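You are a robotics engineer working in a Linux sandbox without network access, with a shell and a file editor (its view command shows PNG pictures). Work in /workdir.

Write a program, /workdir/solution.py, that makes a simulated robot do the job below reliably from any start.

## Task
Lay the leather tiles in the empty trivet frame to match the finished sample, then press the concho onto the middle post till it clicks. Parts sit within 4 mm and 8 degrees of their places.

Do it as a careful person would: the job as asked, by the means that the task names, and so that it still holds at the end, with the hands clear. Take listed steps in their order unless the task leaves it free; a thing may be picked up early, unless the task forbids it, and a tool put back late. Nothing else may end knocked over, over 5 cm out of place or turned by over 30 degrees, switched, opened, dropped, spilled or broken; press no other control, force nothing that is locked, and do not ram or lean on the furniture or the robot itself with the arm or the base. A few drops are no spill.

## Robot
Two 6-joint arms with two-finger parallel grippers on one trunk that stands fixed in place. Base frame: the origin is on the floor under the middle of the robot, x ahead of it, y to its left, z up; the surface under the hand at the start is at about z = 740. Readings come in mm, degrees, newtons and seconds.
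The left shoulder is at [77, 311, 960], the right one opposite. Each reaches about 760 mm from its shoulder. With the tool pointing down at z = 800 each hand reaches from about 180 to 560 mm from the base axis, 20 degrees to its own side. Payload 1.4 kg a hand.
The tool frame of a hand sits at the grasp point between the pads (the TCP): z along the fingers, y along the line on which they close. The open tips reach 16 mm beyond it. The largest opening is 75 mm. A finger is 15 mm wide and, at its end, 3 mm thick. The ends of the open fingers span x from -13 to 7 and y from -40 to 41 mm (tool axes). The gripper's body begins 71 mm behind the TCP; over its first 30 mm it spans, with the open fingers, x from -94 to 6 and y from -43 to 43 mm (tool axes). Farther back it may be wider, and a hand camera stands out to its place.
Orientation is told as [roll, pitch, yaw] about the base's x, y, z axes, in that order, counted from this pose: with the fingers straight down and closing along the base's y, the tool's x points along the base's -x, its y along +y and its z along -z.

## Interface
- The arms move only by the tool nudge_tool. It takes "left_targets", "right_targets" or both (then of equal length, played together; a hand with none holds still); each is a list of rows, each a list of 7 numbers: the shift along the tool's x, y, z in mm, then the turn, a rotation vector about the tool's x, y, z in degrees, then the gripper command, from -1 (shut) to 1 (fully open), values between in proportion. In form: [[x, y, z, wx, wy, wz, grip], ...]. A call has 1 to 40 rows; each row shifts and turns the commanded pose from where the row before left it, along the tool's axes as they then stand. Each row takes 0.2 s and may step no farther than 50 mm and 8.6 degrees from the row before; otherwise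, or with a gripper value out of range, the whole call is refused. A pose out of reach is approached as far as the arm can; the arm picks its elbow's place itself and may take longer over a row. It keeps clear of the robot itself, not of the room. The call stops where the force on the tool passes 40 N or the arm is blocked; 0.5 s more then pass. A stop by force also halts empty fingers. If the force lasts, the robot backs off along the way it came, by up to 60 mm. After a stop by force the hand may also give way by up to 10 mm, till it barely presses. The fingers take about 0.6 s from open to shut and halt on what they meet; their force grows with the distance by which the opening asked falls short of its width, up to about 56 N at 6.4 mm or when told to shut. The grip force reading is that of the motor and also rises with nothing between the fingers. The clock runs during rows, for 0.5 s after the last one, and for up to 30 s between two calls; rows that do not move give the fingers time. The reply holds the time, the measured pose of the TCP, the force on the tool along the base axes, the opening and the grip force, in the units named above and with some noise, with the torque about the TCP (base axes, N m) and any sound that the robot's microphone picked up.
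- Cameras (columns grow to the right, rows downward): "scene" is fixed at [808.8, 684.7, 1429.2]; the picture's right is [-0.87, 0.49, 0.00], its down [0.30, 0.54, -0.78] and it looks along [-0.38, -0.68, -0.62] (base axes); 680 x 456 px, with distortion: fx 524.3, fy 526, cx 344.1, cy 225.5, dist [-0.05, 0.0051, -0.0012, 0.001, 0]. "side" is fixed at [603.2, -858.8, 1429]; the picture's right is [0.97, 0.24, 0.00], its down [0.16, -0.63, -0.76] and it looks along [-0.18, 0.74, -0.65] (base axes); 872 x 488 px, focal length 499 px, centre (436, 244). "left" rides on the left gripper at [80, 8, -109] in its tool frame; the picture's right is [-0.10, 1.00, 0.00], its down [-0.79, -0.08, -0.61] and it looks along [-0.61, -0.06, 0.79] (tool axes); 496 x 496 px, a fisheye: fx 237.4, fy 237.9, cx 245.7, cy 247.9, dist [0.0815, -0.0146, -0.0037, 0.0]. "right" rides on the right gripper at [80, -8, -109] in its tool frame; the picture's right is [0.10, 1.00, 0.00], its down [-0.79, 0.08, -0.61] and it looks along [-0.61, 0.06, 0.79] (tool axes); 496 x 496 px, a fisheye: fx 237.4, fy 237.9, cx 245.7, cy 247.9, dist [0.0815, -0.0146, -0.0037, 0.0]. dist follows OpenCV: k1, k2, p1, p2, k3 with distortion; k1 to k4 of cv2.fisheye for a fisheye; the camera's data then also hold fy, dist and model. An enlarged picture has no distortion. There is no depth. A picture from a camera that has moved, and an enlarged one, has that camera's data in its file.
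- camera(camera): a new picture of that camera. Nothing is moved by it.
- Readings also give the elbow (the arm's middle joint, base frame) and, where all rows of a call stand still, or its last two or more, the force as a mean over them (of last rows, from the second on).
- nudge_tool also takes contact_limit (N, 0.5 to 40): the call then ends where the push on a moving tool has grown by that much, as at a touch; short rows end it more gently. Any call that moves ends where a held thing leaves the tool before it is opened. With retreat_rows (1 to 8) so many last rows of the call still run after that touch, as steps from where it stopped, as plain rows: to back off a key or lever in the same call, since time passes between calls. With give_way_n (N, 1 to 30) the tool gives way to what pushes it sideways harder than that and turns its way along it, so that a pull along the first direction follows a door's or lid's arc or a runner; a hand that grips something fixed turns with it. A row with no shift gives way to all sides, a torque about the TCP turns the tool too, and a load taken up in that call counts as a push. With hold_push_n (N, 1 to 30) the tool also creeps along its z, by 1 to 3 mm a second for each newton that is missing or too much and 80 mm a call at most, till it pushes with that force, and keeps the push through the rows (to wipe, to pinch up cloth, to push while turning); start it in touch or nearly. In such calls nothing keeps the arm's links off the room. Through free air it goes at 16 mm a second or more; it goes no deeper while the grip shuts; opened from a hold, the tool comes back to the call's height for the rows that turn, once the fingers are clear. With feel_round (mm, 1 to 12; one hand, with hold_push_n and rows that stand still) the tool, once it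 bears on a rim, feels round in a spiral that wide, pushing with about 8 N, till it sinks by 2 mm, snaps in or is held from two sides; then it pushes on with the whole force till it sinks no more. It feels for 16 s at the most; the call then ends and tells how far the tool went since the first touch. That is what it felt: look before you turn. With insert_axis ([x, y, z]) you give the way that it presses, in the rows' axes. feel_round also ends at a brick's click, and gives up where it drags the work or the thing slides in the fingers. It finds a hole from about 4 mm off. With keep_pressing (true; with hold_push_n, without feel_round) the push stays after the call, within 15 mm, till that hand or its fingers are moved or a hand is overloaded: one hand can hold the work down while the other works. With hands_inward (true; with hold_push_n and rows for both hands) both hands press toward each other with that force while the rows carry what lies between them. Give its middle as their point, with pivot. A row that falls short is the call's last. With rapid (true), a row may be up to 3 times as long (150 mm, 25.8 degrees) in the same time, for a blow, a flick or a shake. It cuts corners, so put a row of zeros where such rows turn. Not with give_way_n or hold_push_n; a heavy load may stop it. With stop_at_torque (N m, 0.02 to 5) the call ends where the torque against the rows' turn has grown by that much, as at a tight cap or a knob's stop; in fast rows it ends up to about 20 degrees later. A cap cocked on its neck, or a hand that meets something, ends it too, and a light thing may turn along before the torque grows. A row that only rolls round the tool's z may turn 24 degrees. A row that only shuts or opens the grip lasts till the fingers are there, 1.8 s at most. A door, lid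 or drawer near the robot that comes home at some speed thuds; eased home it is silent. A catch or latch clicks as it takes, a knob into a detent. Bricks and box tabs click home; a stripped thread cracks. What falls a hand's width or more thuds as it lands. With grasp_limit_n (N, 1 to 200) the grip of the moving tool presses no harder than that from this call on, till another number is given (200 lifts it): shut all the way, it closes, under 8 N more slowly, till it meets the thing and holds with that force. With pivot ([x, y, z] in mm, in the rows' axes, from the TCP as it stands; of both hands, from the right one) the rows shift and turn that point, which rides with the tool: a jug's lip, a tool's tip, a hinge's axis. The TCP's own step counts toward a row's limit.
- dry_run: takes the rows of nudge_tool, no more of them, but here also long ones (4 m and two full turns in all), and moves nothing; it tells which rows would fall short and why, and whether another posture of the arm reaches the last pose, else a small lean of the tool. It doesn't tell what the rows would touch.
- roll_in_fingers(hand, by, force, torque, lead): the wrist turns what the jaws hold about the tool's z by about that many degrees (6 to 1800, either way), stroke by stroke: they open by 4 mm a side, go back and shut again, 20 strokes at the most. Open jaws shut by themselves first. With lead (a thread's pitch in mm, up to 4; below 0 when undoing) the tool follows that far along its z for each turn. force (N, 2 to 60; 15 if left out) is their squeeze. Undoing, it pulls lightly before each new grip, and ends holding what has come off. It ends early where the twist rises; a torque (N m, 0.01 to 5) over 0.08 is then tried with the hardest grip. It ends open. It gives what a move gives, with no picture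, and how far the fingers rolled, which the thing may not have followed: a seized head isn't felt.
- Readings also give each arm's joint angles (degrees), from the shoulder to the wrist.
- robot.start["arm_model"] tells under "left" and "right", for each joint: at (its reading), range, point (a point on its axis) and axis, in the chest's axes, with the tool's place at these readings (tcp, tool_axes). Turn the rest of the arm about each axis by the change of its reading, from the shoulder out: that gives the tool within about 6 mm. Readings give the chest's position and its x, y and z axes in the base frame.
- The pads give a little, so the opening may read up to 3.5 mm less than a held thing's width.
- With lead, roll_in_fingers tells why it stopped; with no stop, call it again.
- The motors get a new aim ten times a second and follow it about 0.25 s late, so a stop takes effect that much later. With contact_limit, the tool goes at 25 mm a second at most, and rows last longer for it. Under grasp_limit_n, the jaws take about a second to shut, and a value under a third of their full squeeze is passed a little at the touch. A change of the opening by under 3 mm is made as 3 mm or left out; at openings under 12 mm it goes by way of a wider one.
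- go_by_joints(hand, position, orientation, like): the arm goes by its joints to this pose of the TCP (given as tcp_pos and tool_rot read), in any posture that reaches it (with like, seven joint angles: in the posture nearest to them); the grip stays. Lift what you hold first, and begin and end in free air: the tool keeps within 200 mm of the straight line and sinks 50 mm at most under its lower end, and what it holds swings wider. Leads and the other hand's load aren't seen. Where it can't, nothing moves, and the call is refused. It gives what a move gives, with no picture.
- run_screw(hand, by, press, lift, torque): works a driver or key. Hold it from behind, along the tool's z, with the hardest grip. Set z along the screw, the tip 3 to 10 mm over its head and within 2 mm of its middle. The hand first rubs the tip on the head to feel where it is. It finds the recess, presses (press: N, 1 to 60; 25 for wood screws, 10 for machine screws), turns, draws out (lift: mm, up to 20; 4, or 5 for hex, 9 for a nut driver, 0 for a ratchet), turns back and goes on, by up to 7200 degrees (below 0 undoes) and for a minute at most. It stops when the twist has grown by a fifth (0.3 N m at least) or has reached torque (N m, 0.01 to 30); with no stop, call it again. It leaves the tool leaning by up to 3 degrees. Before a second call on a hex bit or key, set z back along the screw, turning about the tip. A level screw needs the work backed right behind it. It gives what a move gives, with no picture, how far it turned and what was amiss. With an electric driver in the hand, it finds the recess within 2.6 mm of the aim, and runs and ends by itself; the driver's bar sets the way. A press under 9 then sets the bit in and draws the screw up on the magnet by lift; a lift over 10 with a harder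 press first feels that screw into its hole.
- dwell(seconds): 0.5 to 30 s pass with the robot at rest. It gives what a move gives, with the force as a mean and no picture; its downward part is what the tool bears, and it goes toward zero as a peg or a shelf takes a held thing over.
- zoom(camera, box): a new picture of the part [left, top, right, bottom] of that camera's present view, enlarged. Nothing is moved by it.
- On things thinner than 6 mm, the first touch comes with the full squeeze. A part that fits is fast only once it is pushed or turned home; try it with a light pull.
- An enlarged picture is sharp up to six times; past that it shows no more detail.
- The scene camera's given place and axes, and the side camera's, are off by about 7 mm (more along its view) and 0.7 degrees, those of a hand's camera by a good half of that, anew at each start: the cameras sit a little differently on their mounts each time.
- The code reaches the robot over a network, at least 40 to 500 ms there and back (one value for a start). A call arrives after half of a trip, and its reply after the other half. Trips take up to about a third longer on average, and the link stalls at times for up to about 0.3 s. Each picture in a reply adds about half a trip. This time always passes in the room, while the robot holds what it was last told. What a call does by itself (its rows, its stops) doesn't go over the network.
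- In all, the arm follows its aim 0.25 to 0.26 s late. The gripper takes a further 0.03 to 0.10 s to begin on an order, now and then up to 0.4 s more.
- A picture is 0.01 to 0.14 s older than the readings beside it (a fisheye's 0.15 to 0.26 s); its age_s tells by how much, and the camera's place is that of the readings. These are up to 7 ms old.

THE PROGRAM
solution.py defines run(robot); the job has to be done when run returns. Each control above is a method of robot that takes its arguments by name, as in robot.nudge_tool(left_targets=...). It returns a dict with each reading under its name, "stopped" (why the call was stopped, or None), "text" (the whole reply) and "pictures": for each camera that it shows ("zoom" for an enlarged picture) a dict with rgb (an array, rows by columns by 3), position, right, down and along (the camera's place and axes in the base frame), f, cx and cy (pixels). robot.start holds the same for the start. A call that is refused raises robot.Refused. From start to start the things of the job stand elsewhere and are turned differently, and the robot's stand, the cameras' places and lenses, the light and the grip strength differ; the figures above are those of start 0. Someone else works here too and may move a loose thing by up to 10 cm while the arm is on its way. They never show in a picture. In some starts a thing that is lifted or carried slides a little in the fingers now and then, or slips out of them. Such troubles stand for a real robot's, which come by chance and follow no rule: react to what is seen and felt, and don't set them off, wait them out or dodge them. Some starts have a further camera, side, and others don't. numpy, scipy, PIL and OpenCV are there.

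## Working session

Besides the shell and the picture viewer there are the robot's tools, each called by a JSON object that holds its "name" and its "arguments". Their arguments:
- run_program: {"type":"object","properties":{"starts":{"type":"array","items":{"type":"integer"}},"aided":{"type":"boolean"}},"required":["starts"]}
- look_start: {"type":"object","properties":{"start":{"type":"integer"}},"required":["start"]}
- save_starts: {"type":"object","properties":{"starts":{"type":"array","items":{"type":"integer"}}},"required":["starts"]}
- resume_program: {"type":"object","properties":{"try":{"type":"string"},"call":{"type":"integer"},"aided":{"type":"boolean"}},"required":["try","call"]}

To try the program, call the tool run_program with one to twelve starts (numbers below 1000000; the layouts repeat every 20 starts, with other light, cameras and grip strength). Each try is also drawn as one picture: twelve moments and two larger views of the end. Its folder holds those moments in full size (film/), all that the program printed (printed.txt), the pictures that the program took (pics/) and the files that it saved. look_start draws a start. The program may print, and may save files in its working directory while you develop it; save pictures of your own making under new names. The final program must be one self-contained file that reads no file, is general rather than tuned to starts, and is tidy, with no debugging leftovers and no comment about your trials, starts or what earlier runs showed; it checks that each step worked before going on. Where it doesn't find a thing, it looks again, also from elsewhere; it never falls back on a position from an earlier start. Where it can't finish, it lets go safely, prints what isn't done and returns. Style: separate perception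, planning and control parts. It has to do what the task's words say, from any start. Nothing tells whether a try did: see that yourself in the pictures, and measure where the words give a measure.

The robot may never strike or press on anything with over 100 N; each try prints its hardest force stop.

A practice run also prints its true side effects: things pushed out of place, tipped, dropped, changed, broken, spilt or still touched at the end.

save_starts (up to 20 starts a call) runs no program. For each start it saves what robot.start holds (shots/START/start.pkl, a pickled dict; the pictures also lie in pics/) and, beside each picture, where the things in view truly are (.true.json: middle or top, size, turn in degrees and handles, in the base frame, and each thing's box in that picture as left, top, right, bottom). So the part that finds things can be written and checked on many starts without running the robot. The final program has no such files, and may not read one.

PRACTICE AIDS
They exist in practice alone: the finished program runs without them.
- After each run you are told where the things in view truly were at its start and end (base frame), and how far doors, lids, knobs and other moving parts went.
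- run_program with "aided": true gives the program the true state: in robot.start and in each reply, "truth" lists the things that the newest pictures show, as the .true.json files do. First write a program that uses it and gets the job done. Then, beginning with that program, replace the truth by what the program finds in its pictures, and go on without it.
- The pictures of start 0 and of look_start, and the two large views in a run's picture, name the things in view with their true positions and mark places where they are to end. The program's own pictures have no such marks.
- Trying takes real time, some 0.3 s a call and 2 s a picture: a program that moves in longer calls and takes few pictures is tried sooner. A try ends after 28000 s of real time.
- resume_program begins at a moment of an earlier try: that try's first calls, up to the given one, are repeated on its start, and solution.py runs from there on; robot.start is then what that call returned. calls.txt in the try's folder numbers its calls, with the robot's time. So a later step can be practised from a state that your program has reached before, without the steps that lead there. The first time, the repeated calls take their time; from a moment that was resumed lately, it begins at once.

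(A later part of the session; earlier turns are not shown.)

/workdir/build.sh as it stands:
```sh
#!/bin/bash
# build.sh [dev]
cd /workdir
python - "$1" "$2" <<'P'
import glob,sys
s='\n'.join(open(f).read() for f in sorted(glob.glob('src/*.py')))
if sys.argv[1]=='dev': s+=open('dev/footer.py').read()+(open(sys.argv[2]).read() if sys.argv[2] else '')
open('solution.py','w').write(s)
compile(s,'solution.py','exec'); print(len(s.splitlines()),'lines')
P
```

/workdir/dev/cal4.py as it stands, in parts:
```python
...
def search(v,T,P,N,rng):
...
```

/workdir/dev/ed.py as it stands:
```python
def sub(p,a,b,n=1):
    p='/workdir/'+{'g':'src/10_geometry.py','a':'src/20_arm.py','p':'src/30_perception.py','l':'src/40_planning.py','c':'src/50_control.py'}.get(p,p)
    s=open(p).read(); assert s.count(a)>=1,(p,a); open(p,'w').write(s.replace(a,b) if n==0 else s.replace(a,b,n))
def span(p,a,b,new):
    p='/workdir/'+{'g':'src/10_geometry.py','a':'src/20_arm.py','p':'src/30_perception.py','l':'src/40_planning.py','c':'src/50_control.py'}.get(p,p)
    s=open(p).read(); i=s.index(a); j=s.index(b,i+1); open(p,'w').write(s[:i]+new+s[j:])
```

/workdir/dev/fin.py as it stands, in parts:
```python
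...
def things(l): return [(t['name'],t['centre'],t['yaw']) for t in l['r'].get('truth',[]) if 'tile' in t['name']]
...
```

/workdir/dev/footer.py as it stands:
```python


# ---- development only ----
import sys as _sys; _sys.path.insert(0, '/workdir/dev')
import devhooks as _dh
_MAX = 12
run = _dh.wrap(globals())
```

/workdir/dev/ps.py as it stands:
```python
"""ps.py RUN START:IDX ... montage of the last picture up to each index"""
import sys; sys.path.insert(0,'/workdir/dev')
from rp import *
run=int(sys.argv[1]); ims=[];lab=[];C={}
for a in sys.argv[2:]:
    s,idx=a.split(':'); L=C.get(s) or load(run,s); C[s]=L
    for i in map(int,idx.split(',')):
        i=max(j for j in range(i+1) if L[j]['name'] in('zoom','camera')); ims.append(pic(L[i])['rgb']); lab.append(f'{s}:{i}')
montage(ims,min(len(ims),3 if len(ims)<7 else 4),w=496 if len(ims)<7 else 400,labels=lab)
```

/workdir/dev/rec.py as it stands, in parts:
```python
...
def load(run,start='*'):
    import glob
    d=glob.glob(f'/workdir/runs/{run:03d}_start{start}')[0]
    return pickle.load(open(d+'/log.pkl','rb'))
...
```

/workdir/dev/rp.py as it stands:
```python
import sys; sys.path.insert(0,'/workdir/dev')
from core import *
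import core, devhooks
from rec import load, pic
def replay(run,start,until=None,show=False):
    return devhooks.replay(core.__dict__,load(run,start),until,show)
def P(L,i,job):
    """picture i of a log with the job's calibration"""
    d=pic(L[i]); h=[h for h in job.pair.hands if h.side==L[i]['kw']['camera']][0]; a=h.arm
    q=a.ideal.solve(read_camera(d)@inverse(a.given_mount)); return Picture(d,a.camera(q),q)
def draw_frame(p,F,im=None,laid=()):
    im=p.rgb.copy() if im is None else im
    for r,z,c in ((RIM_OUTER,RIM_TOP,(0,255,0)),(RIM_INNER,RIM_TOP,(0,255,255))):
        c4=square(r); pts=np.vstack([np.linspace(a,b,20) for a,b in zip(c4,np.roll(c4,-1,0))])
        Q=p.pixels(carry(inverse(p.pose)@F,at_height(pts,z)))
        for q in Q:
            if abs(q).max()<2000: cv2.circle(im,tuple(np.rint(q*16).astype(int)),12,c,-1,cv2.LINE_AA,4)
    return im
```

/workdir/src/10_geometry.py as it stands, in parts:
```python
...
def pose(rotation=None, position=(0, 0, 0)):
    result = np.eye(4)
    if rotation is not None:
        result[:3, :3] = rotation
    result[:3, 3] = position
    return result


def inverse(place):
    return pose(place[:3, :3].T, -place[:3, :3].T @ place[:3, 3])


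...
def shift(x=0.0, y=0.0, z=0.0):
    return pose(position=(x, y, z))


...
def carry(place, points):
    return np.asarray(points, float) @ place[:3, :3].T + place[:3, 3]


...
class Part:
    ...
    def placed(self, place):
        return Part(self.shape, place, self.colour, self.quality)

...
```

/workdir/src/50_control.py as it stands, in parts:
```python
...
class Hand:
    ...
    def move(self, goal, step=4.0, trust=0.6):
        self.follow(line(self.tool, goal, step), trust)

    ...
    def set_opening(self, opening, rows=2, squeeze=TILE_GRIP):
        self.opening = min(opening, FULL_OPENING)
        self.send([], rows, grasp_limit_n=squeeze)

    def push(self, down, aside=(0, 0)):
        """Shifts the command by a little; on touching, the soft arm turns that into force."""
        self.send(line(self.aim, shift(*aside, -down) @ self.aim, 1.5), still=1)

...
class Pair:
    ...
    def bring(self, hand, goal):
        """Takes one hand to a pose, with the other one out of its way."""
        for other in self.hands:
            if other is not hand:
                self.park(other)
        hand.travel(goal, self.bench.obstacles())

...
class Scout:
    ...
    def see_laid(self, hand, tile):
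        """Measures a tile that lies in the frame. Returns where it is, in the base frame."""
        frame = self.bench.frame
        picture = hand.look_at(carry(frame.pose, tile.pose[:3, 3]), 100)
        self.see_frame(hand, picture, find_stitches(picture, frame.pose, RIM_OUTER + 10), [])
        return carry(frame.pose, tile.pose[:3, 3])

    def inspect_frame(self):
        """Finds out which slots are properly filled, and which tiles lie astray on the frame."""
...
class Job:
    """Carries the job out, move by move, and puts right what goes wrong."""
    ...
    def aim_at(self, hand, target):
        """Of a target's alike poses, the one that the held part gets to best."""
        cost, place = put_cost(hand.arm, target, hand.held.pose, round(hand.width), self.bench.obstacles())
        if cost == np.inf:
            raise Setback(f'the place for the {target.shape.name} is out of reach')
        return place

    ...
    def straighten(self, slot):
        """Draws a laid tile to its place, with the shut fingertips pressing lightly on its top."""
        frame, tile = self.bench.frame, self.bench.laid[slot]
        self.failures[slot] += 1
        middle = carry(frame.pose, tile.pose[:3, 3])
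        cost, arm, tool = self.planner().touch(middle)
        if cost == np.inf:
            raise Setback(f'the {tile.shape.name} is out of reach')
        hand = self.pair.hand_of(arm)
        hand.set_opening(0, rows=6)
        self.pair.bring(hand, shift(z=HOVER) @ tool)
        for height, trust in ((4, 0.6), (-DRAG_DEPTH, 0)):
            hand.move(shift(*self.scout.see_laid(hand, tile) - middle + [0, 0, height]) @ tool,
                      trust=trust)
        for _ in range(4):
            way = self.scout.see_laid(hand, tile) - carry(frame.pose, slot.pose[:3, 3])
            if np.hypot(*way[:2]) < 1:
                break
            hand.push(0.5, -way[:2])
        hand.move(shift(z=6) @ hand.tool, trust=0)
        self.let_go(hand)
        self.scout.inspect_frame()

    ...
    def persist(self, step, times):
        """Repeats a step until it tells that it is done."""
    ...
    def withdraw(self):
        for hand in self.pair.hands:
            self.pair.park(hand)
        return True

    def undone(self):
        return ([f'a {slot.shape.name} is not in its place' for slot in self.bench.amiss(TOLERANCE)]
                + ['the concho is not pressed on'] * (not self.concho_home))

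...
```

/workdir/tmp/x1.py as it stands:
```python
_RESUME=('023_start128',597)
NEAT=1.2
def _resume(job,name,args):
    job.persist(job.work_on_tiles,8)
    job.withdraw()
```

```bash
cd /workdir && grep -v "  frame\|  push" runs/024_start128/trace.txt | cut -c1-120 | head -80
```

```text
[0] NOTE straighten 3 1.3 -0.5
[3]   laid left 1.3 -0.5 tips -0.7 -2.0 24.4 F 0 -1 -0
[5]   laid left 1.3 -0.5 tips 0.7 -0.2 5.8 F -0 -0 -0
[7]   laid left 1.3 -0.5 tips -0.1 0.4 0.4 F 0 1 4
[9]   laid left 1.3 -0.5 tips -0.1 0.4 0.4 F -1 0 4
[11]   laid left 1.2 -0.6 tips -0.1 0.4 0.4 F 2 -0 7
[13]   laid left 1.1 -0.6 tips -0.1 0.5 0.4 F 1 1 7
[20] NOTE inspect laid 16 worst 2.2 mm 1.7 deg loose 0 strays []
[20] NOTE straighten 5 -1.7 -1.2
[23]   laid left -1.7 -1.2 tips -0.8 -2.4 24.7 F -0 1 0
[25]   laid left -1.7 -1.2 tips 0.8 -0.3 5.2 F -0 -1 0
[27]   laid left -1.7 -1.2 tips 0.5 0.1 0.4 F 2 -1 6
[29]   laid left -1.7 -1.3 tips 0.5 0.1 0.4 F -0 -0 4
[31]   laid left -1.6 -1.3 tips 0.5 0.1 0.4 F -2 1 4
[33]   laid left -1.5 -1.3 tips 0.5 0.1 0.4 F -2 -1 4
[40] NOTE inspect laid 16 worst 2.2 mm 1.7 deg loose 0 strays []
[40] NOTE straighten 5 -1.5 -1.0
[43]   laid left -1.4 -1.1 tips 0.5 -2.0 26.4 F -0 -1 0
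[45]   laid left -1.4 -1.1 tips 0.8 -1.0 6.8 F 0 -1 0
[47]   laid left -1.5 -1.1 tips 0.4 -0.5 0.4 F 2 -0 7
[49]   laid left -1.5 -1.1 tips 0.3 -0.5 0.5 F -1 1 3
[51]   laid left -1.5 -1.1 tips 0.4 -0.5 0.4 F -1 -0 6
[53]   laid left -1.3 -1.1 tips 0.4 -0.4 0.4 F -1 1 6
[60] NOTE inspect laid 16 worst 2.3 mm 1.7 deg loose 0 strays []
[60] NOTE straighten 6 0.1 2.3
[63]   laid left -0.0 2.3 tips -0.1 -1.9 26.4 F -0 -1 1
[65]   laid left -0.0 2.3 tips -0.5 -0.8 5.3 F 0 0 0
[67]   laid left -0.0 2.3 tips -0.5 -0.7 0.4 F -1 1 4
[69]   laid left -0.0 2.2 tips -0.5 -0.6 0.4 F -2 1 5
[71]   laid left -0.0 2.0 tips -0.5 -0.7 0.4 F -0 3 7
[73]   laid left -0.0 1.7 tips -0.5 -0.7 0.4 F 0 2 8
[80] NOTE inspect laid 16 worst 1.6 mm 1.6 deg loose 0 strays []
[80] NOTE straighten 6 -0.8 1.2
[83]   laid left -0.9 1.2 tips 0.3 -3.0 26.8 F 0 -0 1
[85]   laid left -0.9 1.3 tips -1.2 0.3 3.7 F 0 -0 -1
[87]   laid left -0.9 1.2 tips 0.1 -0.3 0.5 F -2 1 4
[89]   laid left -0.9 1.2 tips 0.1 -0.3 0.4 F -2 1 4
[91]   laid left -0.8 1.1 tips 0.1 -0.3 0.4 F -2 1 4
[93]   laid left -0.8 1.0 tips 0.1 -0.3 0.4 F -1 2 5
[100] NOTE inspect laid 16 worst 1.6 mm 1.6 deg loose 0 strays []
[100] NOTE straighten 14 -0.3 1.5
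[103]   laid left -0.4 1.5 tips 0.0 -2.2 25.7 F 1 0 1
[105]   laid left -0.4 1.5 tips 1.0 -1.2 5.6 F 0 0 0
[107]   laid left -0.4 1.4 tips 1.2 -0.7 0.4 F 2 0 8
[109]   laid left -0.4 1.3 tips 1.1 -0.7 0.4 F 0 1 7
[111]   laid left -0.4 1.2 tips 1.1 -0.7 0.4 F 1 0 8
[113]   laid left -0.4 1.0 tips 1.1 -0.8 0.4 F 1 2 8
[120] NOTE inspect laid 16 worst 1.5 mm 1.6 deg loose 0 strays []
```

```bash
cd /workdir && grep "frame\|straighten\|laid left" runs/024_start128/trace.txt | cut -c1-100 | sed -n 14,60p; cat > tmp/u9.py <<'E'
import sys; sys.path.insert(0,'/workdir/dev')
from fin import *
from rec import load
L=load(int(sys.argv[1])); last={}
for i,l in enumerate(L):
    T=things(l)
    if len(T)==16: print(i,np.mean([t[1] for t in T],0)[:2].round(2),l['r'].get('left_tcp_pos',''),end='; ')
E
python tmp/u9.py 24
```

```text
[20]   frame 429.3 39.3 768.8 d 1.1 -2.2 1.7 -0.2 -0.3 -0.0 [71 69 71 71] 529
[20] NOTE straighten 5 -1.7 -1.2
[23]   frame 428.8 42.0 768.1 d -0.5 2.7 -0.7 0.2 0.2 0.2 [14 50  0 71] 383
[23]   laid left -1.7 -1.2 tips -0.8 -2.4 24.7 F -0 1 0
[25]   frame 429.0 42.4 768.1 d 0.2 0.4 -0.1 -0.0 0.1 0.0 [13 54  0 71] 364
[25]   laid left -1.7 -1.2 tips 0.8 -0.3 5.2 F -0 -1 0
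[27]   frame 428.3 41.6 767.3 d -0.7 -0.8 -0.7 0.0 -0.0 -0.1 [ 9 54  0 71] 358
[27]   laid left -1.7 -1.2 tips 0.5 0.1 0.4 F 2 -1 6
[29]   frame 428.8 42.6 767.2 d 0.5 1.1 -0.1 0.0 0.0 0.2 [ 9 54  0 71] 354
[29]   laid left -1.7 -1.3 tips 0.5 0.1 0.4 F -0 -0 4
[31]   frame 429.5 42.6 767.3 d 0.7 0.0 0.1 0.0 -0.1 -0.0 [ 9 55 46 71] 359
[31]   laid left -1.6 -1.3 tips 0.5 0.1 0.4 F -2 1 4
[33]   frame 429.6 43.1 767.2 d 0.1 0.4 -0.1 0.1 -0.0 -0.0 [ 9 54 50 71] 355
[33]   laid left -1.5 -1.3 tips 0.5 0.1 0.4 F -2 -1 4
[40]   frame 429.3 39.5 768.6 d -0.3 -3.6 1.5 -0.3 -0.1 -0.2 [71 69 71 71] 529
[40] NOTE straighten 5 -1.5 -1.0
[43]   frame 429.0 41.8 768.4 d -0.3 2.3 -0.2 0.1 0.1 0.1 [14 51  0 71] 388
[43]   laid left -1.4 -1.1 tips 0.5 -2.0 26.4 F -0 -1 0
[45]   frame 429.1 42.4 768.2 d 0.1 0.6 -0.2 -0.1 0.0 0.2 [11 54  0 71] 365
[45]   laid left -1.4 -1.1 tips 0.8 -1.0 6.8 F 0 -1 0
[47]   frame 428.4 41.9 767.8 d -0.7 -0.5 -0.3 0.1 0.0 -0.1 [ 9 54  0 71] 358
[47]   laid left -1.5 -1.1 tips 0.4 -0.5 0.4 F 2 -0 7
[49]   frame 429.3 42.8 767.6 d 0.9 0.8 -0.2 0.0 -0.0 0.0 [ 9 54  0 71] 357
[49]   laid left -1.5 -1.1 tips 0.3 -0.5 0.5 F -1 1 3
[51]   frame 429.5 43.1 767.3 d 0.2 0.4 -0.3 0.1 -0.0 0.1 [ 9 54  0 71] 359
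[51]   laid left -1.5 -1.1 tips 0.4 -0.5 0.4 F -1 -0 6
[53]   frame 429.5 43.5 767.3 d 0.0 0.3 -0.0 0.0 -0.0 -0.0 [ 9 54 48 71] 358
[53]   laid left -1.3 -1.1 tips 0.4 -0.4 0.4 F -1 1 6
[60]   frame 429.4 39.6 768.2 d -0.1 -3.8 0.9 -0.2 -0.1 -0.3 [71 68 71 71] 525
[60] NOTE straighten 6 0.1 2.3
[63]   frame 428.7 42.3 768.2 d -0.7 2.6 -0.0 0.1 0.2 0.2 [37 46  8  0] 407
[63]   laid left -0.0 2.3 tips -0.1 -1.9 26.4 F -0 -1 1
[65]   frame 429.0 42.5 768.0 d 0.3 0.2 -0.1 0.0 0.0 0.0 [35 47  2  0] 395
[65]   laid left -0.0 2.3 tips -0.5 -0.8 5.3 F 0 0 0
[67]   frame 429.2 42.9 767.6 d 0.2 0.4 -0.4 0.0 0.0 0.1 [32 47  0  0] 389
[67]   laid left -0.0 2.3 tips -0.5 -0.7 0.4 F -1 1 4
[69]   frame 427.7 41.3 767.3 d -1.5 -1.6 -0.4 0.0 -0.0 -0.3 [32 45  0  0] 381
[69]   laid left -0.0 2.2 tips -0.5 -0.6 0.4 F -2 1 5
[71]   frame 427.3 40.5 767.2 d -0.3 -0.8 -0.1 0.0 0.1 -0.1 [33 47  0  0] 387
[71]   laid left -0.0 2.0 tips -0.5 -0.7 0.4 F -0 3 7
[73]   frame 427.3 40.3 767.1 d -0.1 -0.1 -0.0 -0.0 -0.0 -0.0 [33 47  0  0] 387
[73]   laid left -0.0 1.7 tips -0.5 -0.7 0.4 F 0 2 8
[80]   frame 429.0 39.2 768.9 d 1.8 -1.1 1.8 -0.1 -0.2 -0.0 [71 69 71 71] 524
[80] NOTE straighten 6 -0.8 1.2
[83]   frame 428.4 42.1 768.4 d -0.6 2.9 -0.5 0.0 0.2 0.3 [36 45 10  0] 406
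[83]   laid left -0.9 1.2 tips 0.3 -3.0 26.8 F 0 -0 1
[85]   frame 429.0 42.2 768.2 d 0.5 0.1 -0.1 -0.0 0.0 0.0 [34 46  5  0] 390
0 [424.94  45.31] [422.8, 39.3, 944.0]; 1 [424.94  45.31] [422.7, 38.9, 944.3]; 2 [424.94  45.31] [389.7, 60.1, 808.0]; 3 [424.94  45.31] ; 4 [424.94  45.31] [390.8, 61.8, 788.9]; 5 [424.94  45.31] ; 6 [424.94  45.31] [389.6, 62.5, 783.1]; 7 [424.94  45.31] ; 8 [424.94  45.31] [388.8, 61.9, 782.9]; 9 [424.94  45.31] ; 10 [424.88  45.31] [388.4, 61.5, 783.0]; 11 [424.88  45.31] ; 12 [424.81  45.31] [388.5, 61.6, 782.9]; 13 [424.81  45.31] ; 14 [424.81  45.31] [388.1, 61.6, 782.6]; 15 [424.81  45.31] [387.7, 61.5, 788.4]; 16 [424.81  45.31] [387.7, 61.8, 788.4]; 17 [424.81  45.31] [386.9, 61.5, 812.4]; 18 [424.81  45.31] [420.5, 40.8, 943.8]; 19 [424.81  45.31] [420.0, 41.3, 943.1]; 20 [424.81  45.31] ; 21 [424.81  45.31] [420.5, 40.8, 943.2]; 22 [424.81  45.31] [408.4, 4.0, 808.4]; 23 [424.81  45.31] ; 24 [424.81  45.31] [410.2, 6.4, 788.9]; 25 [424.81  45.31] ; 26 [424.81  45.25] [409.0, 6.0, 783.3]; 27 [424.81  45.25] ; 28 [424.81  45.25] [409.7, 7.0, 783.2]; 29 [424.81  45.25] ; 30 [424.81  45.25] [410.6, 7.0, 783.2]; 31 [424.81  45.25] ; 32 [424.81  45.25] [410.9, 7.5, 783.0]; 33 [424.81  45.25] ; 34 [424.81  45.31] [411.4, 8.3, 783.1]; 35 [424.81  45.31] [410.6, 6.8, 786.3]; 36 [424.81  45.31] [411.1, 6.9, 786.9]; 37 [424.81  45.31] [411.2, 6.3, 808.8]; 38 [424.81  45.31] [419.8, 42.3, 942.0]; 39 [424.81  45.31] [419.6, 42.3, 943.0]; 40 [424.81  45.31] ; 41 [424.81  45.31] [419.9, 42.6, 944.1]; 42 [424.81  45.31] [410.1, 4.3, 810.4]; 43 [424.81  45.31] ; 44 [424.81  45.31] [410.6, 5.8, 790.6]; 45 [424.81  45.31] ; 46 [424.81  45.31] [409.3, 5.9, 783.8]; 47 [424.81  45.31] ; 48 [424.81  45.31] [410.2, 6.7, 783.6]; 49 [424.81  45.31] ; 50 [424.81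  45.25] [410.6, 7.1, 783.2]; 51 [424.81  45.25] ; 52 [424.81  45.31] [410.8, 7.5, 783.1]; 53 [424.81  45.31] ; 54 [424.94  45.38] [411.4, 7.6, 783.3]; 55 [424.94  45.38] [411.6, 6.4, 788.1]; 56 [424.94  45.38] [411.6, 7.1, 787.6]; 57 [424.94  45.38] [411.3, 7.1, 810.1]; 58 [424.94  45.38] [421.6, 41.6, 942.4]; 59 [424.94  45.38] [421.9, 42.0, 942.7]; 60 [424.94  45.38] ; 61 [424.94  45.38] [421.5, 41.9, 942.6]; 62 [424.94  45.38] [442.7, 8.6, 809.6]; 63 [424.94  45.38] ; 64 [424.94  45.38] [442.5, 9.8, 788.3]; 65 [424.94  45.38] ; 66 [424.94  45.38] [442.8, 10.3, 783.0]; 67 [424.94  45.38] ; 68 [424.94  45.31] [441.2, 8.6, 782.6]; 69 [424.94  45.31] ; 70 [424.94  45.25] [441.0, 7.5, 782.5]; 71 [424.94  45.25] ; 72 [424.94  44.94] [440.9, 7.1, 782.5]; 73 [424.94  44.94] ; 74 [424.94  44.94] [440.5, 6.0, 782.2]; 75 [424.88  44.94] [439.3, 7.2, 784.7]; 76 [424.88  44.94] [440.4, 5.9, 786.7]; 77 [424.88  44.94] [438.5, 5.6, 810.0]; 78 [424.88  44.94] [419.0, 39.7, 942.4]; 79 [424.88  44.94] [418.7, 39.4, 942.3]; 80 [424.88  44.94] ; 81 [424.88  44.94] [418.8, 39.5, 943.5]; 82 [424.88  44.94] [442.0, 6.3, 810.2]; 83 [424.88  44.94] ; 84 [424.88  44.94] [441.0, 9.6, 786.9]; 85 [424.88  44.94] ; 86 [424.88  44.94] [441.8, 8.9, 782.9]; 87 [424.88  44.94] ; 88 [424.88  44.88] [441.6, 8.1, 782.7]; 89 [424.88  44.88] ; 90 [424.88  44.81] [441.7, 7.8, 782.7]; 91 [424.88  44.81] ; 92 [424.88  44.81] [442.0, 7.7, 782.7]; 93 [424.88  44.81] ; 94 [424.88  44.81] [441.8, 7.2, 782.7]; 95 [424.88  44.75] [441.9, 7.8, 787.1]; 96 [424.88  44.75] [443.3, 7.4, 788.9]; 97 [424.88  44.75] [444.4, 7.6, 812.9]; 98 [424.88  44.75] [418.8, 40.5, 941.7]; 99 [424.88  44.75] [418.9, 39.9, 943.1]; 100 [424.88  44.75] ; 101 [424.88  44.75] [418.0, 40.7, 942.3]; 102 [424.88  44.75] [363.5, 45.2, 809.3];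 103 [424.88  44.75] ; 104 [424.88  44.75] [364.1, 46.9, 788.8]; 105 [424.88  44.75] ; 106 [424.88  44.75] [363.6, 47.1, 782.8]; 107 [424.88  44.75] ; 108 [424.88  44.69] [363.2, 46.0, 782.7]; 109 [424.88  44.69] ; 110 [424.88  44.62] [363.1, 45.6, 782.7]; 111 [424.88  44.62] ; 112 [424.88  44.62] [363.0, 45.2, 782.7]; 113 [424.88  44.62] ; 114 [424.81  44.56] [362.9, 44.7, 782.6]; 115 [424.81  44.56] [362.5, 44.9, 786.8]; 116 [424.81  44.56] [363.3, 44.1, 787.9]; 117 [424.81  44.56] [363.7, 44.4, 811.5]; 118 [424.81  44.56] [417.7, 39.0, 943.2]; 119 [424.81  44.56] [417.4, 39.2, 942.8]; 120 [424.81  44.56] ; 121 [424.81  44.56] [222.2, 499.5, 999.2]; 
```

```bash
cd /workdir && python - <<'E'
import sys; sys.path.insert(0,'dev')
from ed import *
span('c',"        for _ in range(4):\n            way = self.scout.see_laid","        hand.move(shift(z=6) @ hand.tool",'''        for _ in range(8):
            way = (self.scout.see_laid(hand, tile) - carry(frame.pose, slot.pose[:3, 3]))[:2]
            if np.hypot(*way) < 1.2:
                break
            hand.push(0, -1.6 * way / np.hypot(*way))
''')
E
sed -i 's/NEAT=1.2/NEAT=1.7/' tmp/x1.py && ./build.sh dev tmp/x1.py
```

```text
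2001 lines
```

{"name": "resume_program", "arguments": {"try": "023_start128", "call": 597, "aided": true}}

```text
start 128: the program ran to its end; ended at 999 s after 41 calls; force stops 0; side effects: none; picture: runs/025_start128/film.png
truly, at the start (base frame, mm): leather diamond tile middle [378.0, 201.0, 754.0], turned -24.0 degrees; leather diamond tile middle [374.0, -103.0, 754.0], turned -75.0 degrees; leather diamond tile middle [592.0, -314.0, 754.0], turned 87.0 degrees; leather diamond tile middle [424.0, 312.0, 754.0], turned 95.0 degrees; leather diamond tile middle [338.0, 429.0, 754.0], turned 149.0 degrees; leather diamond tile middle [282.0, -25.0, 754.0], turned -84.0 degrees; leather diamond tile middle [477.0, 210.0, 754.0], turned -147.0 degrees; leather diamond tile middle [265.0, -255.0, 754.0], turned -84.0 degrees; leather triangle tile middle [481.0, 406.0, 754.0], turned -2.0 degrees; leather triangle tile middle [580.0, 195.0, 754.0], turned 3.0 degrees; leather triangle tile middle [499.0, -116.0, 754.0], turned -30.0 degrees; leather triangle tile middle [493.0, -336.0, 754.0], turned -51.0 degrees; leather square tile middle [572.0, 337.0, 754.0], turned -136.0 degrees; leather square tile middle [265.0, 230.0, 754.0], turned -46.0 degrees; leather square tile middle [265.0, -140.0, 754.0], turned -45.0 degrees; leather square tile middle [431.0, -216.0, 754.0], turned -32.0 degrees
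truly, at the end (base frame, mm): leather diamond tile middle [464.0, 61.0, 762.0], turned 22.0 degrees; leather diamond tile middle [408.0, 6.0, 762.0], turned 68.0 degrees; leather diamond tile middle [441.0, 7.0, 762.0], turned 111.0 degrees; leather diamond tile middle [441.0, 84.0, 762.0], turned 67.0 degrees; leather diamond tile middle [410.0, 84.0, 762.0], turned 113.0 degrees; leather diamond tile middle [464.0, 29.0, 762.0], turned -24.0 degrees; leather diamond tile middle [387.0, 29.0, 762.0], turned -157.0 degrees; leather diamond tile middle [388.0, 60.0, 762.0], turned 158.0 degrees; leather triangle tile middle [425.0, 106.0, 762.0], turned 90.0 degrees; leather triangle tile middle [363.0, 47.0, 762.0], turned 179.0 degrees; leather triangle tile middle [487.0, 45.0, 762.0], turned 0.0 degrees; leather triangle tile middle [424.0, -17.0, 762.0], turned -91.0 degrees; leather square tile middle [370.0, 99.0, 762.0], turned -135.0 degrees; leather square tile middle [480.0, 98.0, 762.0], turned -45.0 degrees; leather square tile middle [370.0, -9.0, 762.0], turned -45.0 degrees; leather square tile middle [478.0, -9.0, 762.0], turned 45.0 degrees
calls 42 real 54 s
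```

```bash
cd /workdir && grep -v "  frame\|  push" runs/025_start128/trace.txt | cut -c1-120 | head -60; sed -i "s/023_start128',597/023_start123',583/" tmp/x1.py && ./build.sh dev tmp/x1.py
```

```text
[0] NOTE straighten 5 -1.8 -1.1
[3]   laid left -1.7 -1.2 tips 0.0 -1.4 25.3 F 1 0 0
[5]   laid left -1.7 -1.2 tips -0.2 -0.8 5.3 F 1 1 -0
[7]   laid left -1.7 -1.2 tips 0.0 -0.2 0.4 F 1 1 4
[9]   laid left -1.7 -1.2 tips -0.0 -0.2 0.5 F -1 0 3
[11]   laid left -1.7 -1.2 tips -0.0 -0.2 0.5 F -2 -0 3
[13]   laid left -1.2 -1.0 tips 0.0 -0.2 0.5 F 0 0 2
[15]   laid left -0.6 -0.7 tips 0.0 -0.2 0.5 F -1 0 3
[21] NOTE inspect laid 16 worst 2.2 mm 1.7 deg loose 0 strays []
[21] NOTE straighten 6 0.0 2.2
[24]   laid left -0.0 2.3 tips 0.8 -2.9 26.8 F -0 -0 0
[26]   laid left -0.0 2.3 tips 0.1 0.5 4.6 F -0 -0 0
[28]   laid left -0.0 2.2 tips -0.3 0.8 0.4 F 1 -0 6
[30]   laid left -0.1 2.1 tips -0.2 0.8 0.4 F 0 1 6
[32]   laid left -0.1 2.0 tips -0.3 0.8 0.4 F -0 1 5
[34]   laid left -0.2 1.1 tips -0.3 0.7 0.4 F -1 2 6
[40] NOTE inspect laid 16 worst 1.7 mm 1.7 deg loose 0 strays []
2001 lines
```

{"name": "resume_program", "arguments": {"try": "023_start123", "call": 583, "aided": true}}

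```text
start 123: the program ran to its end; ended at 939 s after 29 calls; force stops 0; side effects: none; picture: runs/026_start123/film.png
truly, at the start (base frame, mm): leather diamond tile middle [391.0, 373.0, 754.0], turned 147.0 degrees; leather diamond tile middle [300.0, -237.0, 754.0], turned 46.0 degrees; leather diamond tile middle [299.0, -152.0, 754.0], turned 175.0 degrees; leather diamond tile middle [487.0, 160.0, 754.0], turned 45.0 degrees; leather diamond tile middle [238.0, 307.0, 754.0], turned 105.0 degrees; leather diamond tile middle [441.0, -237.0, 754.0], turned 86.0 degrees; leather diamond tile middle [376.0, 141.0, 754.0], turned -52.0 degrees; leather diamond tile middle [215.0, -305.0, 754.0], turned -84.0 degrees; leather triangle tile middle [371.0, 283.0, 754.0], turned -99.0 degrees; leather triangle tile middle [469.0, 252.0, 754.0], turned 82.0 degrees; leather triangle tile middle [363.0, -389.0, 754.0], turned -164.0 degrees; leather triangle tile middle [450.0, -359.0, 754.0], turned -29.0 degrees; leather square tile middle [536.0, 362.0, 754.0], turned 14.0 degrees; leather square tile middle [275.0, 152.0, 754.0], turned 47.0 degrees; leather square tile middle [445.0, -147.0, 754.0], turned -179.0 degrees; leather square tile middle [290.0, -355.0, 754.0], turned -77.0 degrees
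truly, at the end (base frame, mm): leather diamond tile middle [413.0, 9.0, 762.0], turned -157.0 degrees; leather diamond tile middle [412.0, -22.0, 762.0], turned -22.0 degrees; leather diamond tile middle [390.0, -44.0, 762.0], turned -68.0 degrees; leather diamond tile middle [390.0, 33.0, 762.0], turned -112.0 degrees; leather diamond tile middle [359.0, 32.0, 762.0], turned -68.0 degrees; leather diamond tile middle [336.0, 10.0, 762.0], turned 157.0 degrees; leather diamond tile middle [337.0, -22.0, 762.0], turned -157.0 degrees; leather diamond tile middle [358.0, -44.0, 762.0], turned 68.0 degrees; leather triangle tile middle [313.0, -5.0, 762.0], turned 179.0 degrees; leather triangle tile middle [374.0, 57.0, 762.0], turned 90.0 degrees; leather triangle tile middle [374.0, -67.0, 762.0], turned -90.0 degrees; leather triangle tile middle [436.0, -6.0, 762.0], turned 0.0 degrees; leather square tile middle [320.0, 49.0, 762.0], turned -135.0 degrees; leather square tile middle [429.0, 48.0, 762.0], turned 45.0 degrees; leather square tile middle [429.0, -59.0, 762.0], turned -45.0 degrees; leather square tile middle [320.0, -60.0, 762.0], turned -135.0 degrees
calls 30 real 40 s
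```

```bash
cd /workdir && grep -v "  frame\|  push" runs/026_start123/trace.txt | cut -c1-120 | head -60
```

```text
[0] NOTE straighten 0 2.7 0.7
[4]   laid left 2.5 0.5 tips 2.9 -0.6 28.3 F -1 1 1
[6]   laid left 2.4 0.5 tips 0.9 0.7 4.5 F 0 0 1
[8]   laid left 2.4 0.5 tips 0.5 0.4 0.4 F 1 1 6
[10]   laid left 2.3 0.3 tips 0.5 0.4 0.3 F 2 0 7
[12]   laid left 2.1 0.2 tips 0.5 0.4 0.3 F 2 1 6
[14]   laid left 1.8 -0.1 tips 0.5 0.4 0.3 F 2 1 7
[16]   laid left 1.6 -0.3 tips 0.5 0.4 0.3 F 2 1 8
[18]   laid left 1.3 -0.6 tips 0.5 0.4 0.3 F 3 1 8
[20]   laid left 0.9 -0.8 tips 0.5 0.4 0.3 F 2 1 8
[22]   laid left 0.6 -0.9 tips 0.5 0.4 0.3 F 3 0 8
[28] NOTE inspect laid 16 worst 1.5 mm 0.5 deg loose 0 strays []
```

```bash
cd /workdir && cat > tmp/x2.py <<'E'
_RESUME=('023_start128',597)
def _resume(job,name,args):
    job.bench.concho.pose=shift(20,85)@job.bench.concho.pose
    drops=[(-115,10,15),(-84,20,12),(-35,25,18),(3,0,16)]
    o=Job.thread_on
    def th(s,hand):
        if drops:
            x,y,z=drops.pop(0); f=s.bench.frame.pose
            place=s.aim_at(hand,s.bench.seat.placed(f@s.bench.seat.pose))
            s.pair.bring(hand,shift(x,y,z+10)@place@inverse(hand.held.pose))
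            hand.set_opening(40,rows=4); hand.set_opening(0,rows=6); _log('NOTE DROP',x,y,z,hand.reply.get('heard'))
        return o(s,hand)
    Job.thread_on=th
    job.persist(job.try_concho,12)
    job.scout.inspect_frame()
    job.withdraw(); print(job.undone())
_MAX=30
E
./build.sh dev tmp/x2.py
```

```text
2013 lines
```

{"name": "resume_program", "arguments": {"try": "023_start128", "call": 597, "aided": true}}

```text
start 128: the program ran to its end; ended at 1780 s after 516 calls; force stops 0; side effects: none; picture: runs/027_start128/film.png
truly, at the start (base frame, mm): leather diamond tile middle [378.0, 201.0, 754.0], turned -24.0 degrees; leather diamond tile middle [374.0, -103.0, 754.0], turned -75.0 degrees; leather diamond tile middle [592.0, -314.0, 754.0], turned 87.0 degrees; leather diamond tile middle [424.0, 312.0, 754.0], turned 95.0 degrees; leather diamond tile middle [338.0, 429.0, 754.0], turned 149.0 degrees; leather diamond tile middle [282.0, -25.0, 754.0], turned -84.0 degrees; leather diamond tile middle [477.0, 210.0, 754.0], turned -147.0 degrees; leather diamond tile middle [265.0, -255.0, 754.0], turned -84.0 degrees; leather triangle tile middle [481.0, 406.0, 754.0], turned -2.0 degrees; leather triangle tile middle [580.0, 195.0, 754.0], turned 3.0 degrees; leather triangle tile middle [499.0, -116.0, 754.0], turned -30.0 degrees; leather triangle tile middle [493.0, -336.0, 754.0], turned -51.0 degrees; leather square tile middle [572.0, 337.0, 754.0], turned -136.0 degrees; leather square tile middle [265.0, 230.0, 754.0], turned -46.0 degrees; leather square tile middle [265.0, -140.0, 754.0], turned -45.0 degrees; leather square tile middle [431.0, -216.0, 754.0], turned -32.0 degrees
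truly, at the end (base frame, mm): leather diamond tile middle [464.0, 61.0, 762.0], turned 22.0 degrees; leather diamond tile middle [407.0, 5.0, 762.0], turned 68.0 degrees; leather diamond tile middle [441.0, 9.0, 762.0], turned 111.0 degrees; leather diamond tile middle [441.0, 84.0, 762.0], turned 67.0 degrees; leather diamond tile middle [410.0, 84.0, 762.0], turned 113.0 degrees; leather diamond tile middle [464.0, 30.0, 762.0], turned -24.0 degrees; leather diamond tile middle [387.0, 29.0, 762.0], turned -157.0 degrees; leather diamond tile middle [388.0, 60.0, 762.0], turned 158.0 degrees; leather triangle tile middle [425.0, 107.0, 762.0], turned 90.0 degrees; leather triangle tile middle [363.0, 47.0, 762.0], turned 179.0 degrees; leather triangle tile middle [487.0, 46.0, 762.0], turned 0.0 degrees; leather triangle tile middle [424.0, -17.0, 762.0], turned -91.0 degrees; leather square tile middle [370.0, 99.0, 762.0], turned -135.0 degrees; leather square tile middle [480.0, 99.0, 762.0], turned -45.0 degrees; leather square tile middle [370.0, -9.0, 762.0], turned -45.0 degrees; leather square tile middle [478.0, -9.0, 762.0], turned 45.0 degrees
too many setbacks
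calls 517 real 481 s
```

```bash
cd /workdir && grep -v "  frame\|  push\|  tile\|steer" runs/027_start128/trace.txt | cut -c1-120 | uniq | head -90
```

```text
[0] TAKE left concho  282 127 763 pitch 0 slot C cost 3
[5] SETBACK the concho is not where it was
[10]   concho 263.9 42.2 762.2 tilt 0.6 q 0.93 d 2.4 -2.5 0.2 0.5 0.3 0.0
[10]   found concho 263.9 42.2 762.2
[10] TAKE right concho  264 42 762 pitch 0 slot C cost 4
[14]   concho 262.9 42.6 762.1 tilt 0.2 q 0.96 d 0.3 1.1 -0.1 -0.5 0.5 0.0
[16]   concho 262.4 43.0 762.1 tilt 0.1 q 0.94 d 0.5 0.4 0.1 0.0 -0.0 -0.0
[18]   concho 262.9 43.1 762.1 tilt 0.2 q 0.92 d 0.0 -0.4 -0.1 0.1 0.3 -0.0
[20]   held w 22.9 of 24.0 F 54.8
[23] NOTE DROP -115 10 15 None
[25] SETBACK the concho has left the fingers
[26]   pinch 3.5
[33]   concho 314.1 50.5 756.6 tilt 1.0 q 0.89 d -1.7 -5.0 -5.4 -0.3 0.9 -0.0
[33]   found concho 314.1 50.5 756.6
[33] TAKE left concho  314 51 757 pitch 0 slot C cost 4
[36]   concho 314.7 52.2 756.2 tilt 0.3 q 0.94 d 0.7 1.7 -0.4 0.4 -0.6 -0.0
[38]   concho 314.9 52.1 755.8 tilt 0.3 q 0.89 d 0.1 -0.1 -0.4 0.2 -0.2 -0.0
[40]   concho 314.2 51.5 755.8 tilt 0.3 q 0.88 d -0.7 -0.6 -0.0 -0.1 -0.3 -0.0
[42]   concho 313.9 51.0 756.0 tilt 0.2 q 0.87 d -0.3 -0.4 0.2 -0.1 0.0 0.0
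[44]   held w 22.3 of 24.0 F 53.9
[47] NOTE DROP -84 20 12 None
[49] SETBACK the concho has left the fingers
[50]   pinch 4.9
[59] SETBACK the concho is not where it was
[65] SETBACK the concho is not where it was
[71] SETBACK the concho is not where it was
[80] SETBACK the concho is not where it was
[88] SETBACK the concho is not where it was
[153] NOTE survey 0 2.5 -0.2 5.1 0.0 -0.7 0.0 -0.0 0.8 -0.2 -0.9 -1.5 -1.7 0.1 0.1 -0.3 | -2.5 0.2 6.1 0.0 -0.7 -0.0 0.0
[158] SETBACK the concho is not where it was
[162] SETBACK the concho is not where it was
[166] SETBACK the concho is not where it was
[170] SETBACK the concho is not where it was
[174] SETBACK the concho is not where it was
[239] NOTE survey 0 2.5 -0.2 5.1 0.0 -0.7 0.0 -0.0 0.8 -0.2 -0.9 -1.5 -1.7 0.1 0.1 -0.3 | -2.5 0.2 6.1 0.0 -0.7 -0.0 0.0
[244] SETBACK the concho is not where it was
[248] SETBACK the concho is not where it was
[252] SETBACK the concho is not where it was
[256] SETBACK the concho is not where it was
[261] SETBACK the concho is not where it was
[327] NOTE survey 1 2.5 -0.2 5.1 0.0 -0.7 0.0 -0.0 0.8 -0.2 -0.9 -1.5 -1.7 0.1 0.1 -0.3 | -2.5 0.2 6.1 0.0 -0.7 -0.0 0.0
[332] SETBACK the concho is not where it was
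[336] SETBACK the concho is not where it was
[340] SETBACK the concho is not where it was
[344] SETBACK the concho is not where it was
[348] SETBACK the concho is not where it was
[413] NOTE survey 0 2.5 -0.2 5.1 0.0 -0.7 0.0 -0.0 0.8 -0.2 -0.9 -1.5 -1.7 0.1 0.1 -0.3 | -2.5 0.2 6.1 0.0 -0.7 -0.0 0.0
[418] SETBACK the concho is not where it was
[422]   concho 317.4 67.7 771.0 tilt 12.3 q 0.62 d -2.1 -1.3 9.0 -9.2 8.1 -0.1
[426] SETBACK the concho is not where it was
[430] SETBACK the concho is not where it was
[434] SETBACK the concho is not where it was
[499] NOTE survey 0 2.5 -0.2 5.1 0.0 -0.7 0.0 -0.0 0.8 -0.2 -0.9 -1.5 -1.7 0.1 0.1 -0.3 | -2.5 0.2 6.1 0.0 -0.7 -0.0 0.0
[504] SETBACK the concho is not where it was
[508] SETBACK the concho is not where it was
[512] SETBACK the concho is not where it was
[516] SETBACK the concho is not where it was
```

```bash
cd /workdir && python dev/ps.py 27 128:4,33,54,57,59,422
```

```text
(no output)
```

View /workdir/tmp/a.png

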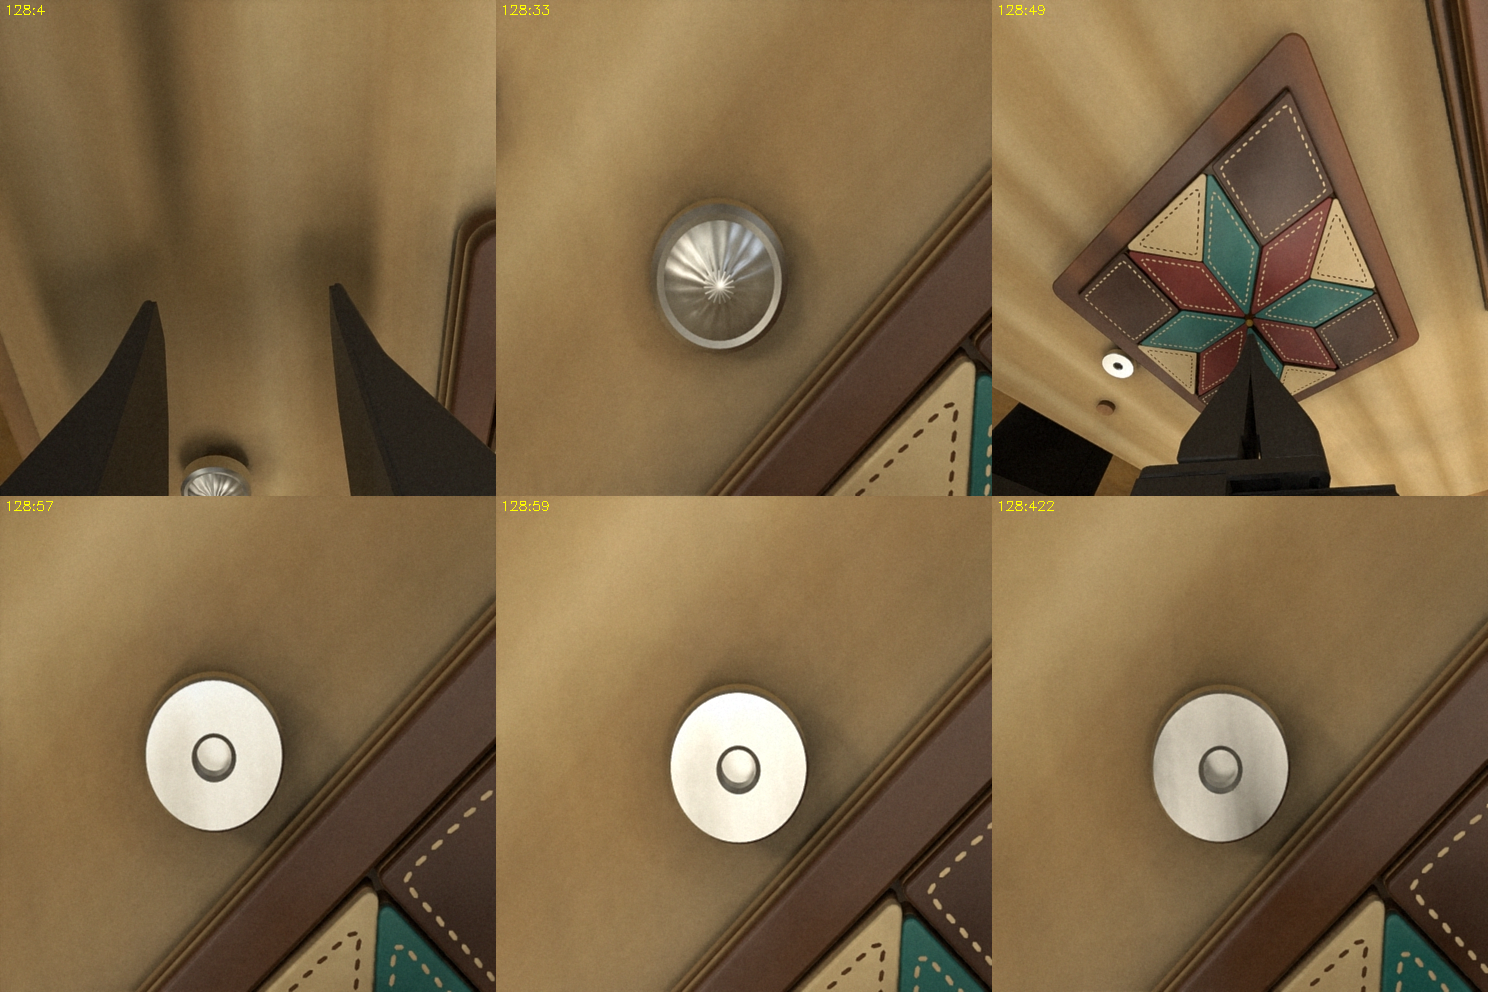

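```bash
cd /workdir && cat > tmp/u10.py <<'E'
import glob,pickle,re,os,numpy as np
n=0
for d in sorted(glob.glob('runs/0[12]*_start*')):
    if not os.path.exists(d+'/trace.txt'): continue
    T=open(d+'/trace.txt').read(); takes=[(int(m[1]),m[2]) for m in re.finditer(r'\[(\d+)\] TAKE \w+ (\w+)',T)]
    if len(takes)>5: n+=1
    if 'left the tool' not in T and 'left the fingers' not in T and 'NOTE slid' not in T: continue
    L=pickle.load(open(d+'/log.pkl','rb'))
    for m in re.finditer(r'\[(\d+)\] (SETBACK.*(left the tool|left the fingers)|NOTE slid.*)',T):
        i=int(m[1]); l=L[i]; k=[t for t in takes if t[0]<=i]
        if '022_start101' in d or '027' in d: continue
        if 'tool' in m[2]:
            side='left' if 'left_targets' in l['kw'] else 'right'
            print(d[5:],'take',len(k),k[-1][1],re.search(r'row \d+',m[2])[0],'of',len(l['kw'][side+'_targets']),l['r'][side+'_tcp_pos'],'t',l['r']['clock'])
        else: print('      ',d[5:],'take',len(k),k[-1][1] if k else '',m[2][:60])
print(n,'runs')
E
python tmp/u10.py
```

```text
013_start8 take 7 diamond row 26 of 35 [405.3, -81.4, 835.1] t 451.9
       017_start0 take 11 square NOTE slid 1.0 0.0 2.4 -0.2 0.0 -0.4
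       019_start14 take 1 diamond NOTE slid -0.0 0.5 1.0 -6.9 -2.7 -0.0
       019_start14 take 2 diamond NOTE slid 0.9 -1.0 2.1 6.6 -2.6 -0.1
       019_start14 take 3 diamond NOTE slid 0.3 0.2 0.7 -6.1 2.6 -0.2
       019_start14 take 5 diamond NOTE slid -0.0 0.5 1.0 -6.2 2.0 1.2
       019_start14 take 7 diamond NOTE slid 1.3 0.2 2.6 5.9 1.8 0.3
019_start14 take 8 diamond row 8 of 29 [296.8, -278.5, 832.6] t 386.8
       019_start14 take 9 diamond NOTE slid -0.3 0.5 0.5 -6.3 -2.3 0.1
       019_start14 take 10 diamond NOTE slid 0.0 0.4 1.3 -6.1 2.4 -0.3
       019_start14 take 11 square NOTE slid -0.1 -0.6 0.2 6.7 0.3 -0.1
       019_start14 take 12 square NOTE slid 0.1 0.5 1.4 -7.0 -0.3 -0.0
       019_start14 take 13 square NOTE slid 0.3 -0.3 0.8 6.7 0.1 -0.0
       019_start14 take 14 square NOTE slid -0.7 -0.5 0.8 6.8 0.1 -0.4
       019_start14 take 17 triangle NOTE slid -0.2 -0.2 1.0 0.2 -7.2 0.5
       019_start14 take 18 triangle NOTE slid 0.8 -0.2 0.8 -0.1 7.0 0.1
       019_start19 take 1 diamond NOTE slid -0.0 -0.4 0.7 6.2 2.8 0.2
       019_start19 take 2 diamond NOTE slid 0.4 -0.7 2.4 6.2 -2.3 -0.4
       019_start19 take 3 diamond NOTE slid -0.3 0.6 0.2 -6.1 2.6 -0.4
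       019_start19 take 4 diamond NOTE slid 0.2 0.5 0.3 -6.3 2.7 0.4
       019_start19 take 5 diamond NOTE slid -0.0 -0.4 0.6 6.5 2.7 -0.0
       019_start19 take 6 diamond NOTE slid -0.4 0.4 1.1 -6.1 -2.6 0.3
       019_start19 take 7 diamond NOTE slid -0.4 0.3 2.6 -6.0 -2.4 -1.9
       019_start19 take 8 diamond NOTE slid 0.6 0.2 0.6 -6.2 2.8 -0.2
       019_start19 take 9 square NOTE slid -0.6 -0.4 1.1 7.1 0.3 0.9
       019_start19 take 10 square NOTE slid -1.3 -0.5 0.0 6.9 0.2 0.1
       019_start19 take 11 square NOTE slid 0.0 0.6 0.5 -6.8 0.1 -0.4
       019_start19 take 12 square NOTE slid -0.3 0.6 -0.2 -7.1 -0.1 0.1
       019_start19 take 13 triangle NOTE slid -0.1 0.8 0.2 0.1 -6.6 -2.4
       019_start19 take 14 triangle NOTE slid -0.3 0.1 0.1 0.2 -7.5 0.1
       019_start19 take 15 triangle NOTE slid -0.2 -0.5 0.2 0.1 -6.8 -0.7
       019_start19 take 16 triangle NOTE slid -0.2 -0.5 1.0 -0.1 -6.9 0.2
       020_start101 take 7 diamond NOTE slid 0.2 0.1 -3.3 -0.1 -0.6 -0.0
       020_start104 take 1 diamond NOTE slid 0.5 -0.3 3.2 -0.3 -0.1 0.1
       020_start104 take 8 diamond NOTE slid -0.0 0.1 -2.3 0.4 -1.0 0.2
       020_start105 take 11 square NOTE slid 0.2 0.0 2.8 -0.3 -0.1 -0.1
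020_start106 take 3 diamond row 10 of 15 [438.6, 49.3, 823.1] t 244.0
       020_start106 take 14 triangle NOTE slid 0.3 -1.4 3.1 -0.1 -0.1 0.2
       020_start108 take 7 diamond NOTE slid -0.3 0.1 2.6 0.4 -0.5 -0.2
       020_start110 take 18 triangle NOTE slid 0.4 0.3 2.2 -0.0 0.1 0.7
       020_start111 take 3 diamond NOTE slid 0.2 0.1 -0.2 -2.7 6.3 0.5
       020_start111 take 3 diamond NOTE slid 0.6 0.2 -0.5 -2.8 6.8 0.1
       020_start111 take 4 diamond NOTE slid 0.1 0.1 0.2 -3.2 6.3 0.8
       020_start111 take 7 diamond NOTE slid -0.0 -0.1 2.5 0.9 -0.4 1.6
       020_start112 take 7 diamond NOTE slid 0.4 -0.1 0.4 -6.1 2.4 -2.0
       020_start112 take 13 diamond NOTE slid 0.4 -0.2 0.8 3.6 10.6 0.2
       020_start113 take 4 diamond NOTE slid 0.4 -0.3 2.9 -0.0 -0.4 0.0
       020_start113 take 10 square NOTE slid 0.4 -0.0 3.0 0.6 0.4 0.3
       022_start114 take 11 square NOTE slid 0.3 0.0 -0.6 0.1 -4.5 -0.0
022_start116 take 2 diamond row 4 of 4 [434.2, -42.4, 796.2] t 207.3
023_start120 take 13 square row 24 of 39 [425.0, -296.1, 809.9] t 711.6
023_start123 take 4 diamond row 8 of 31 [308.5, -203.7, 825.6] t 300.8
45 runs
```

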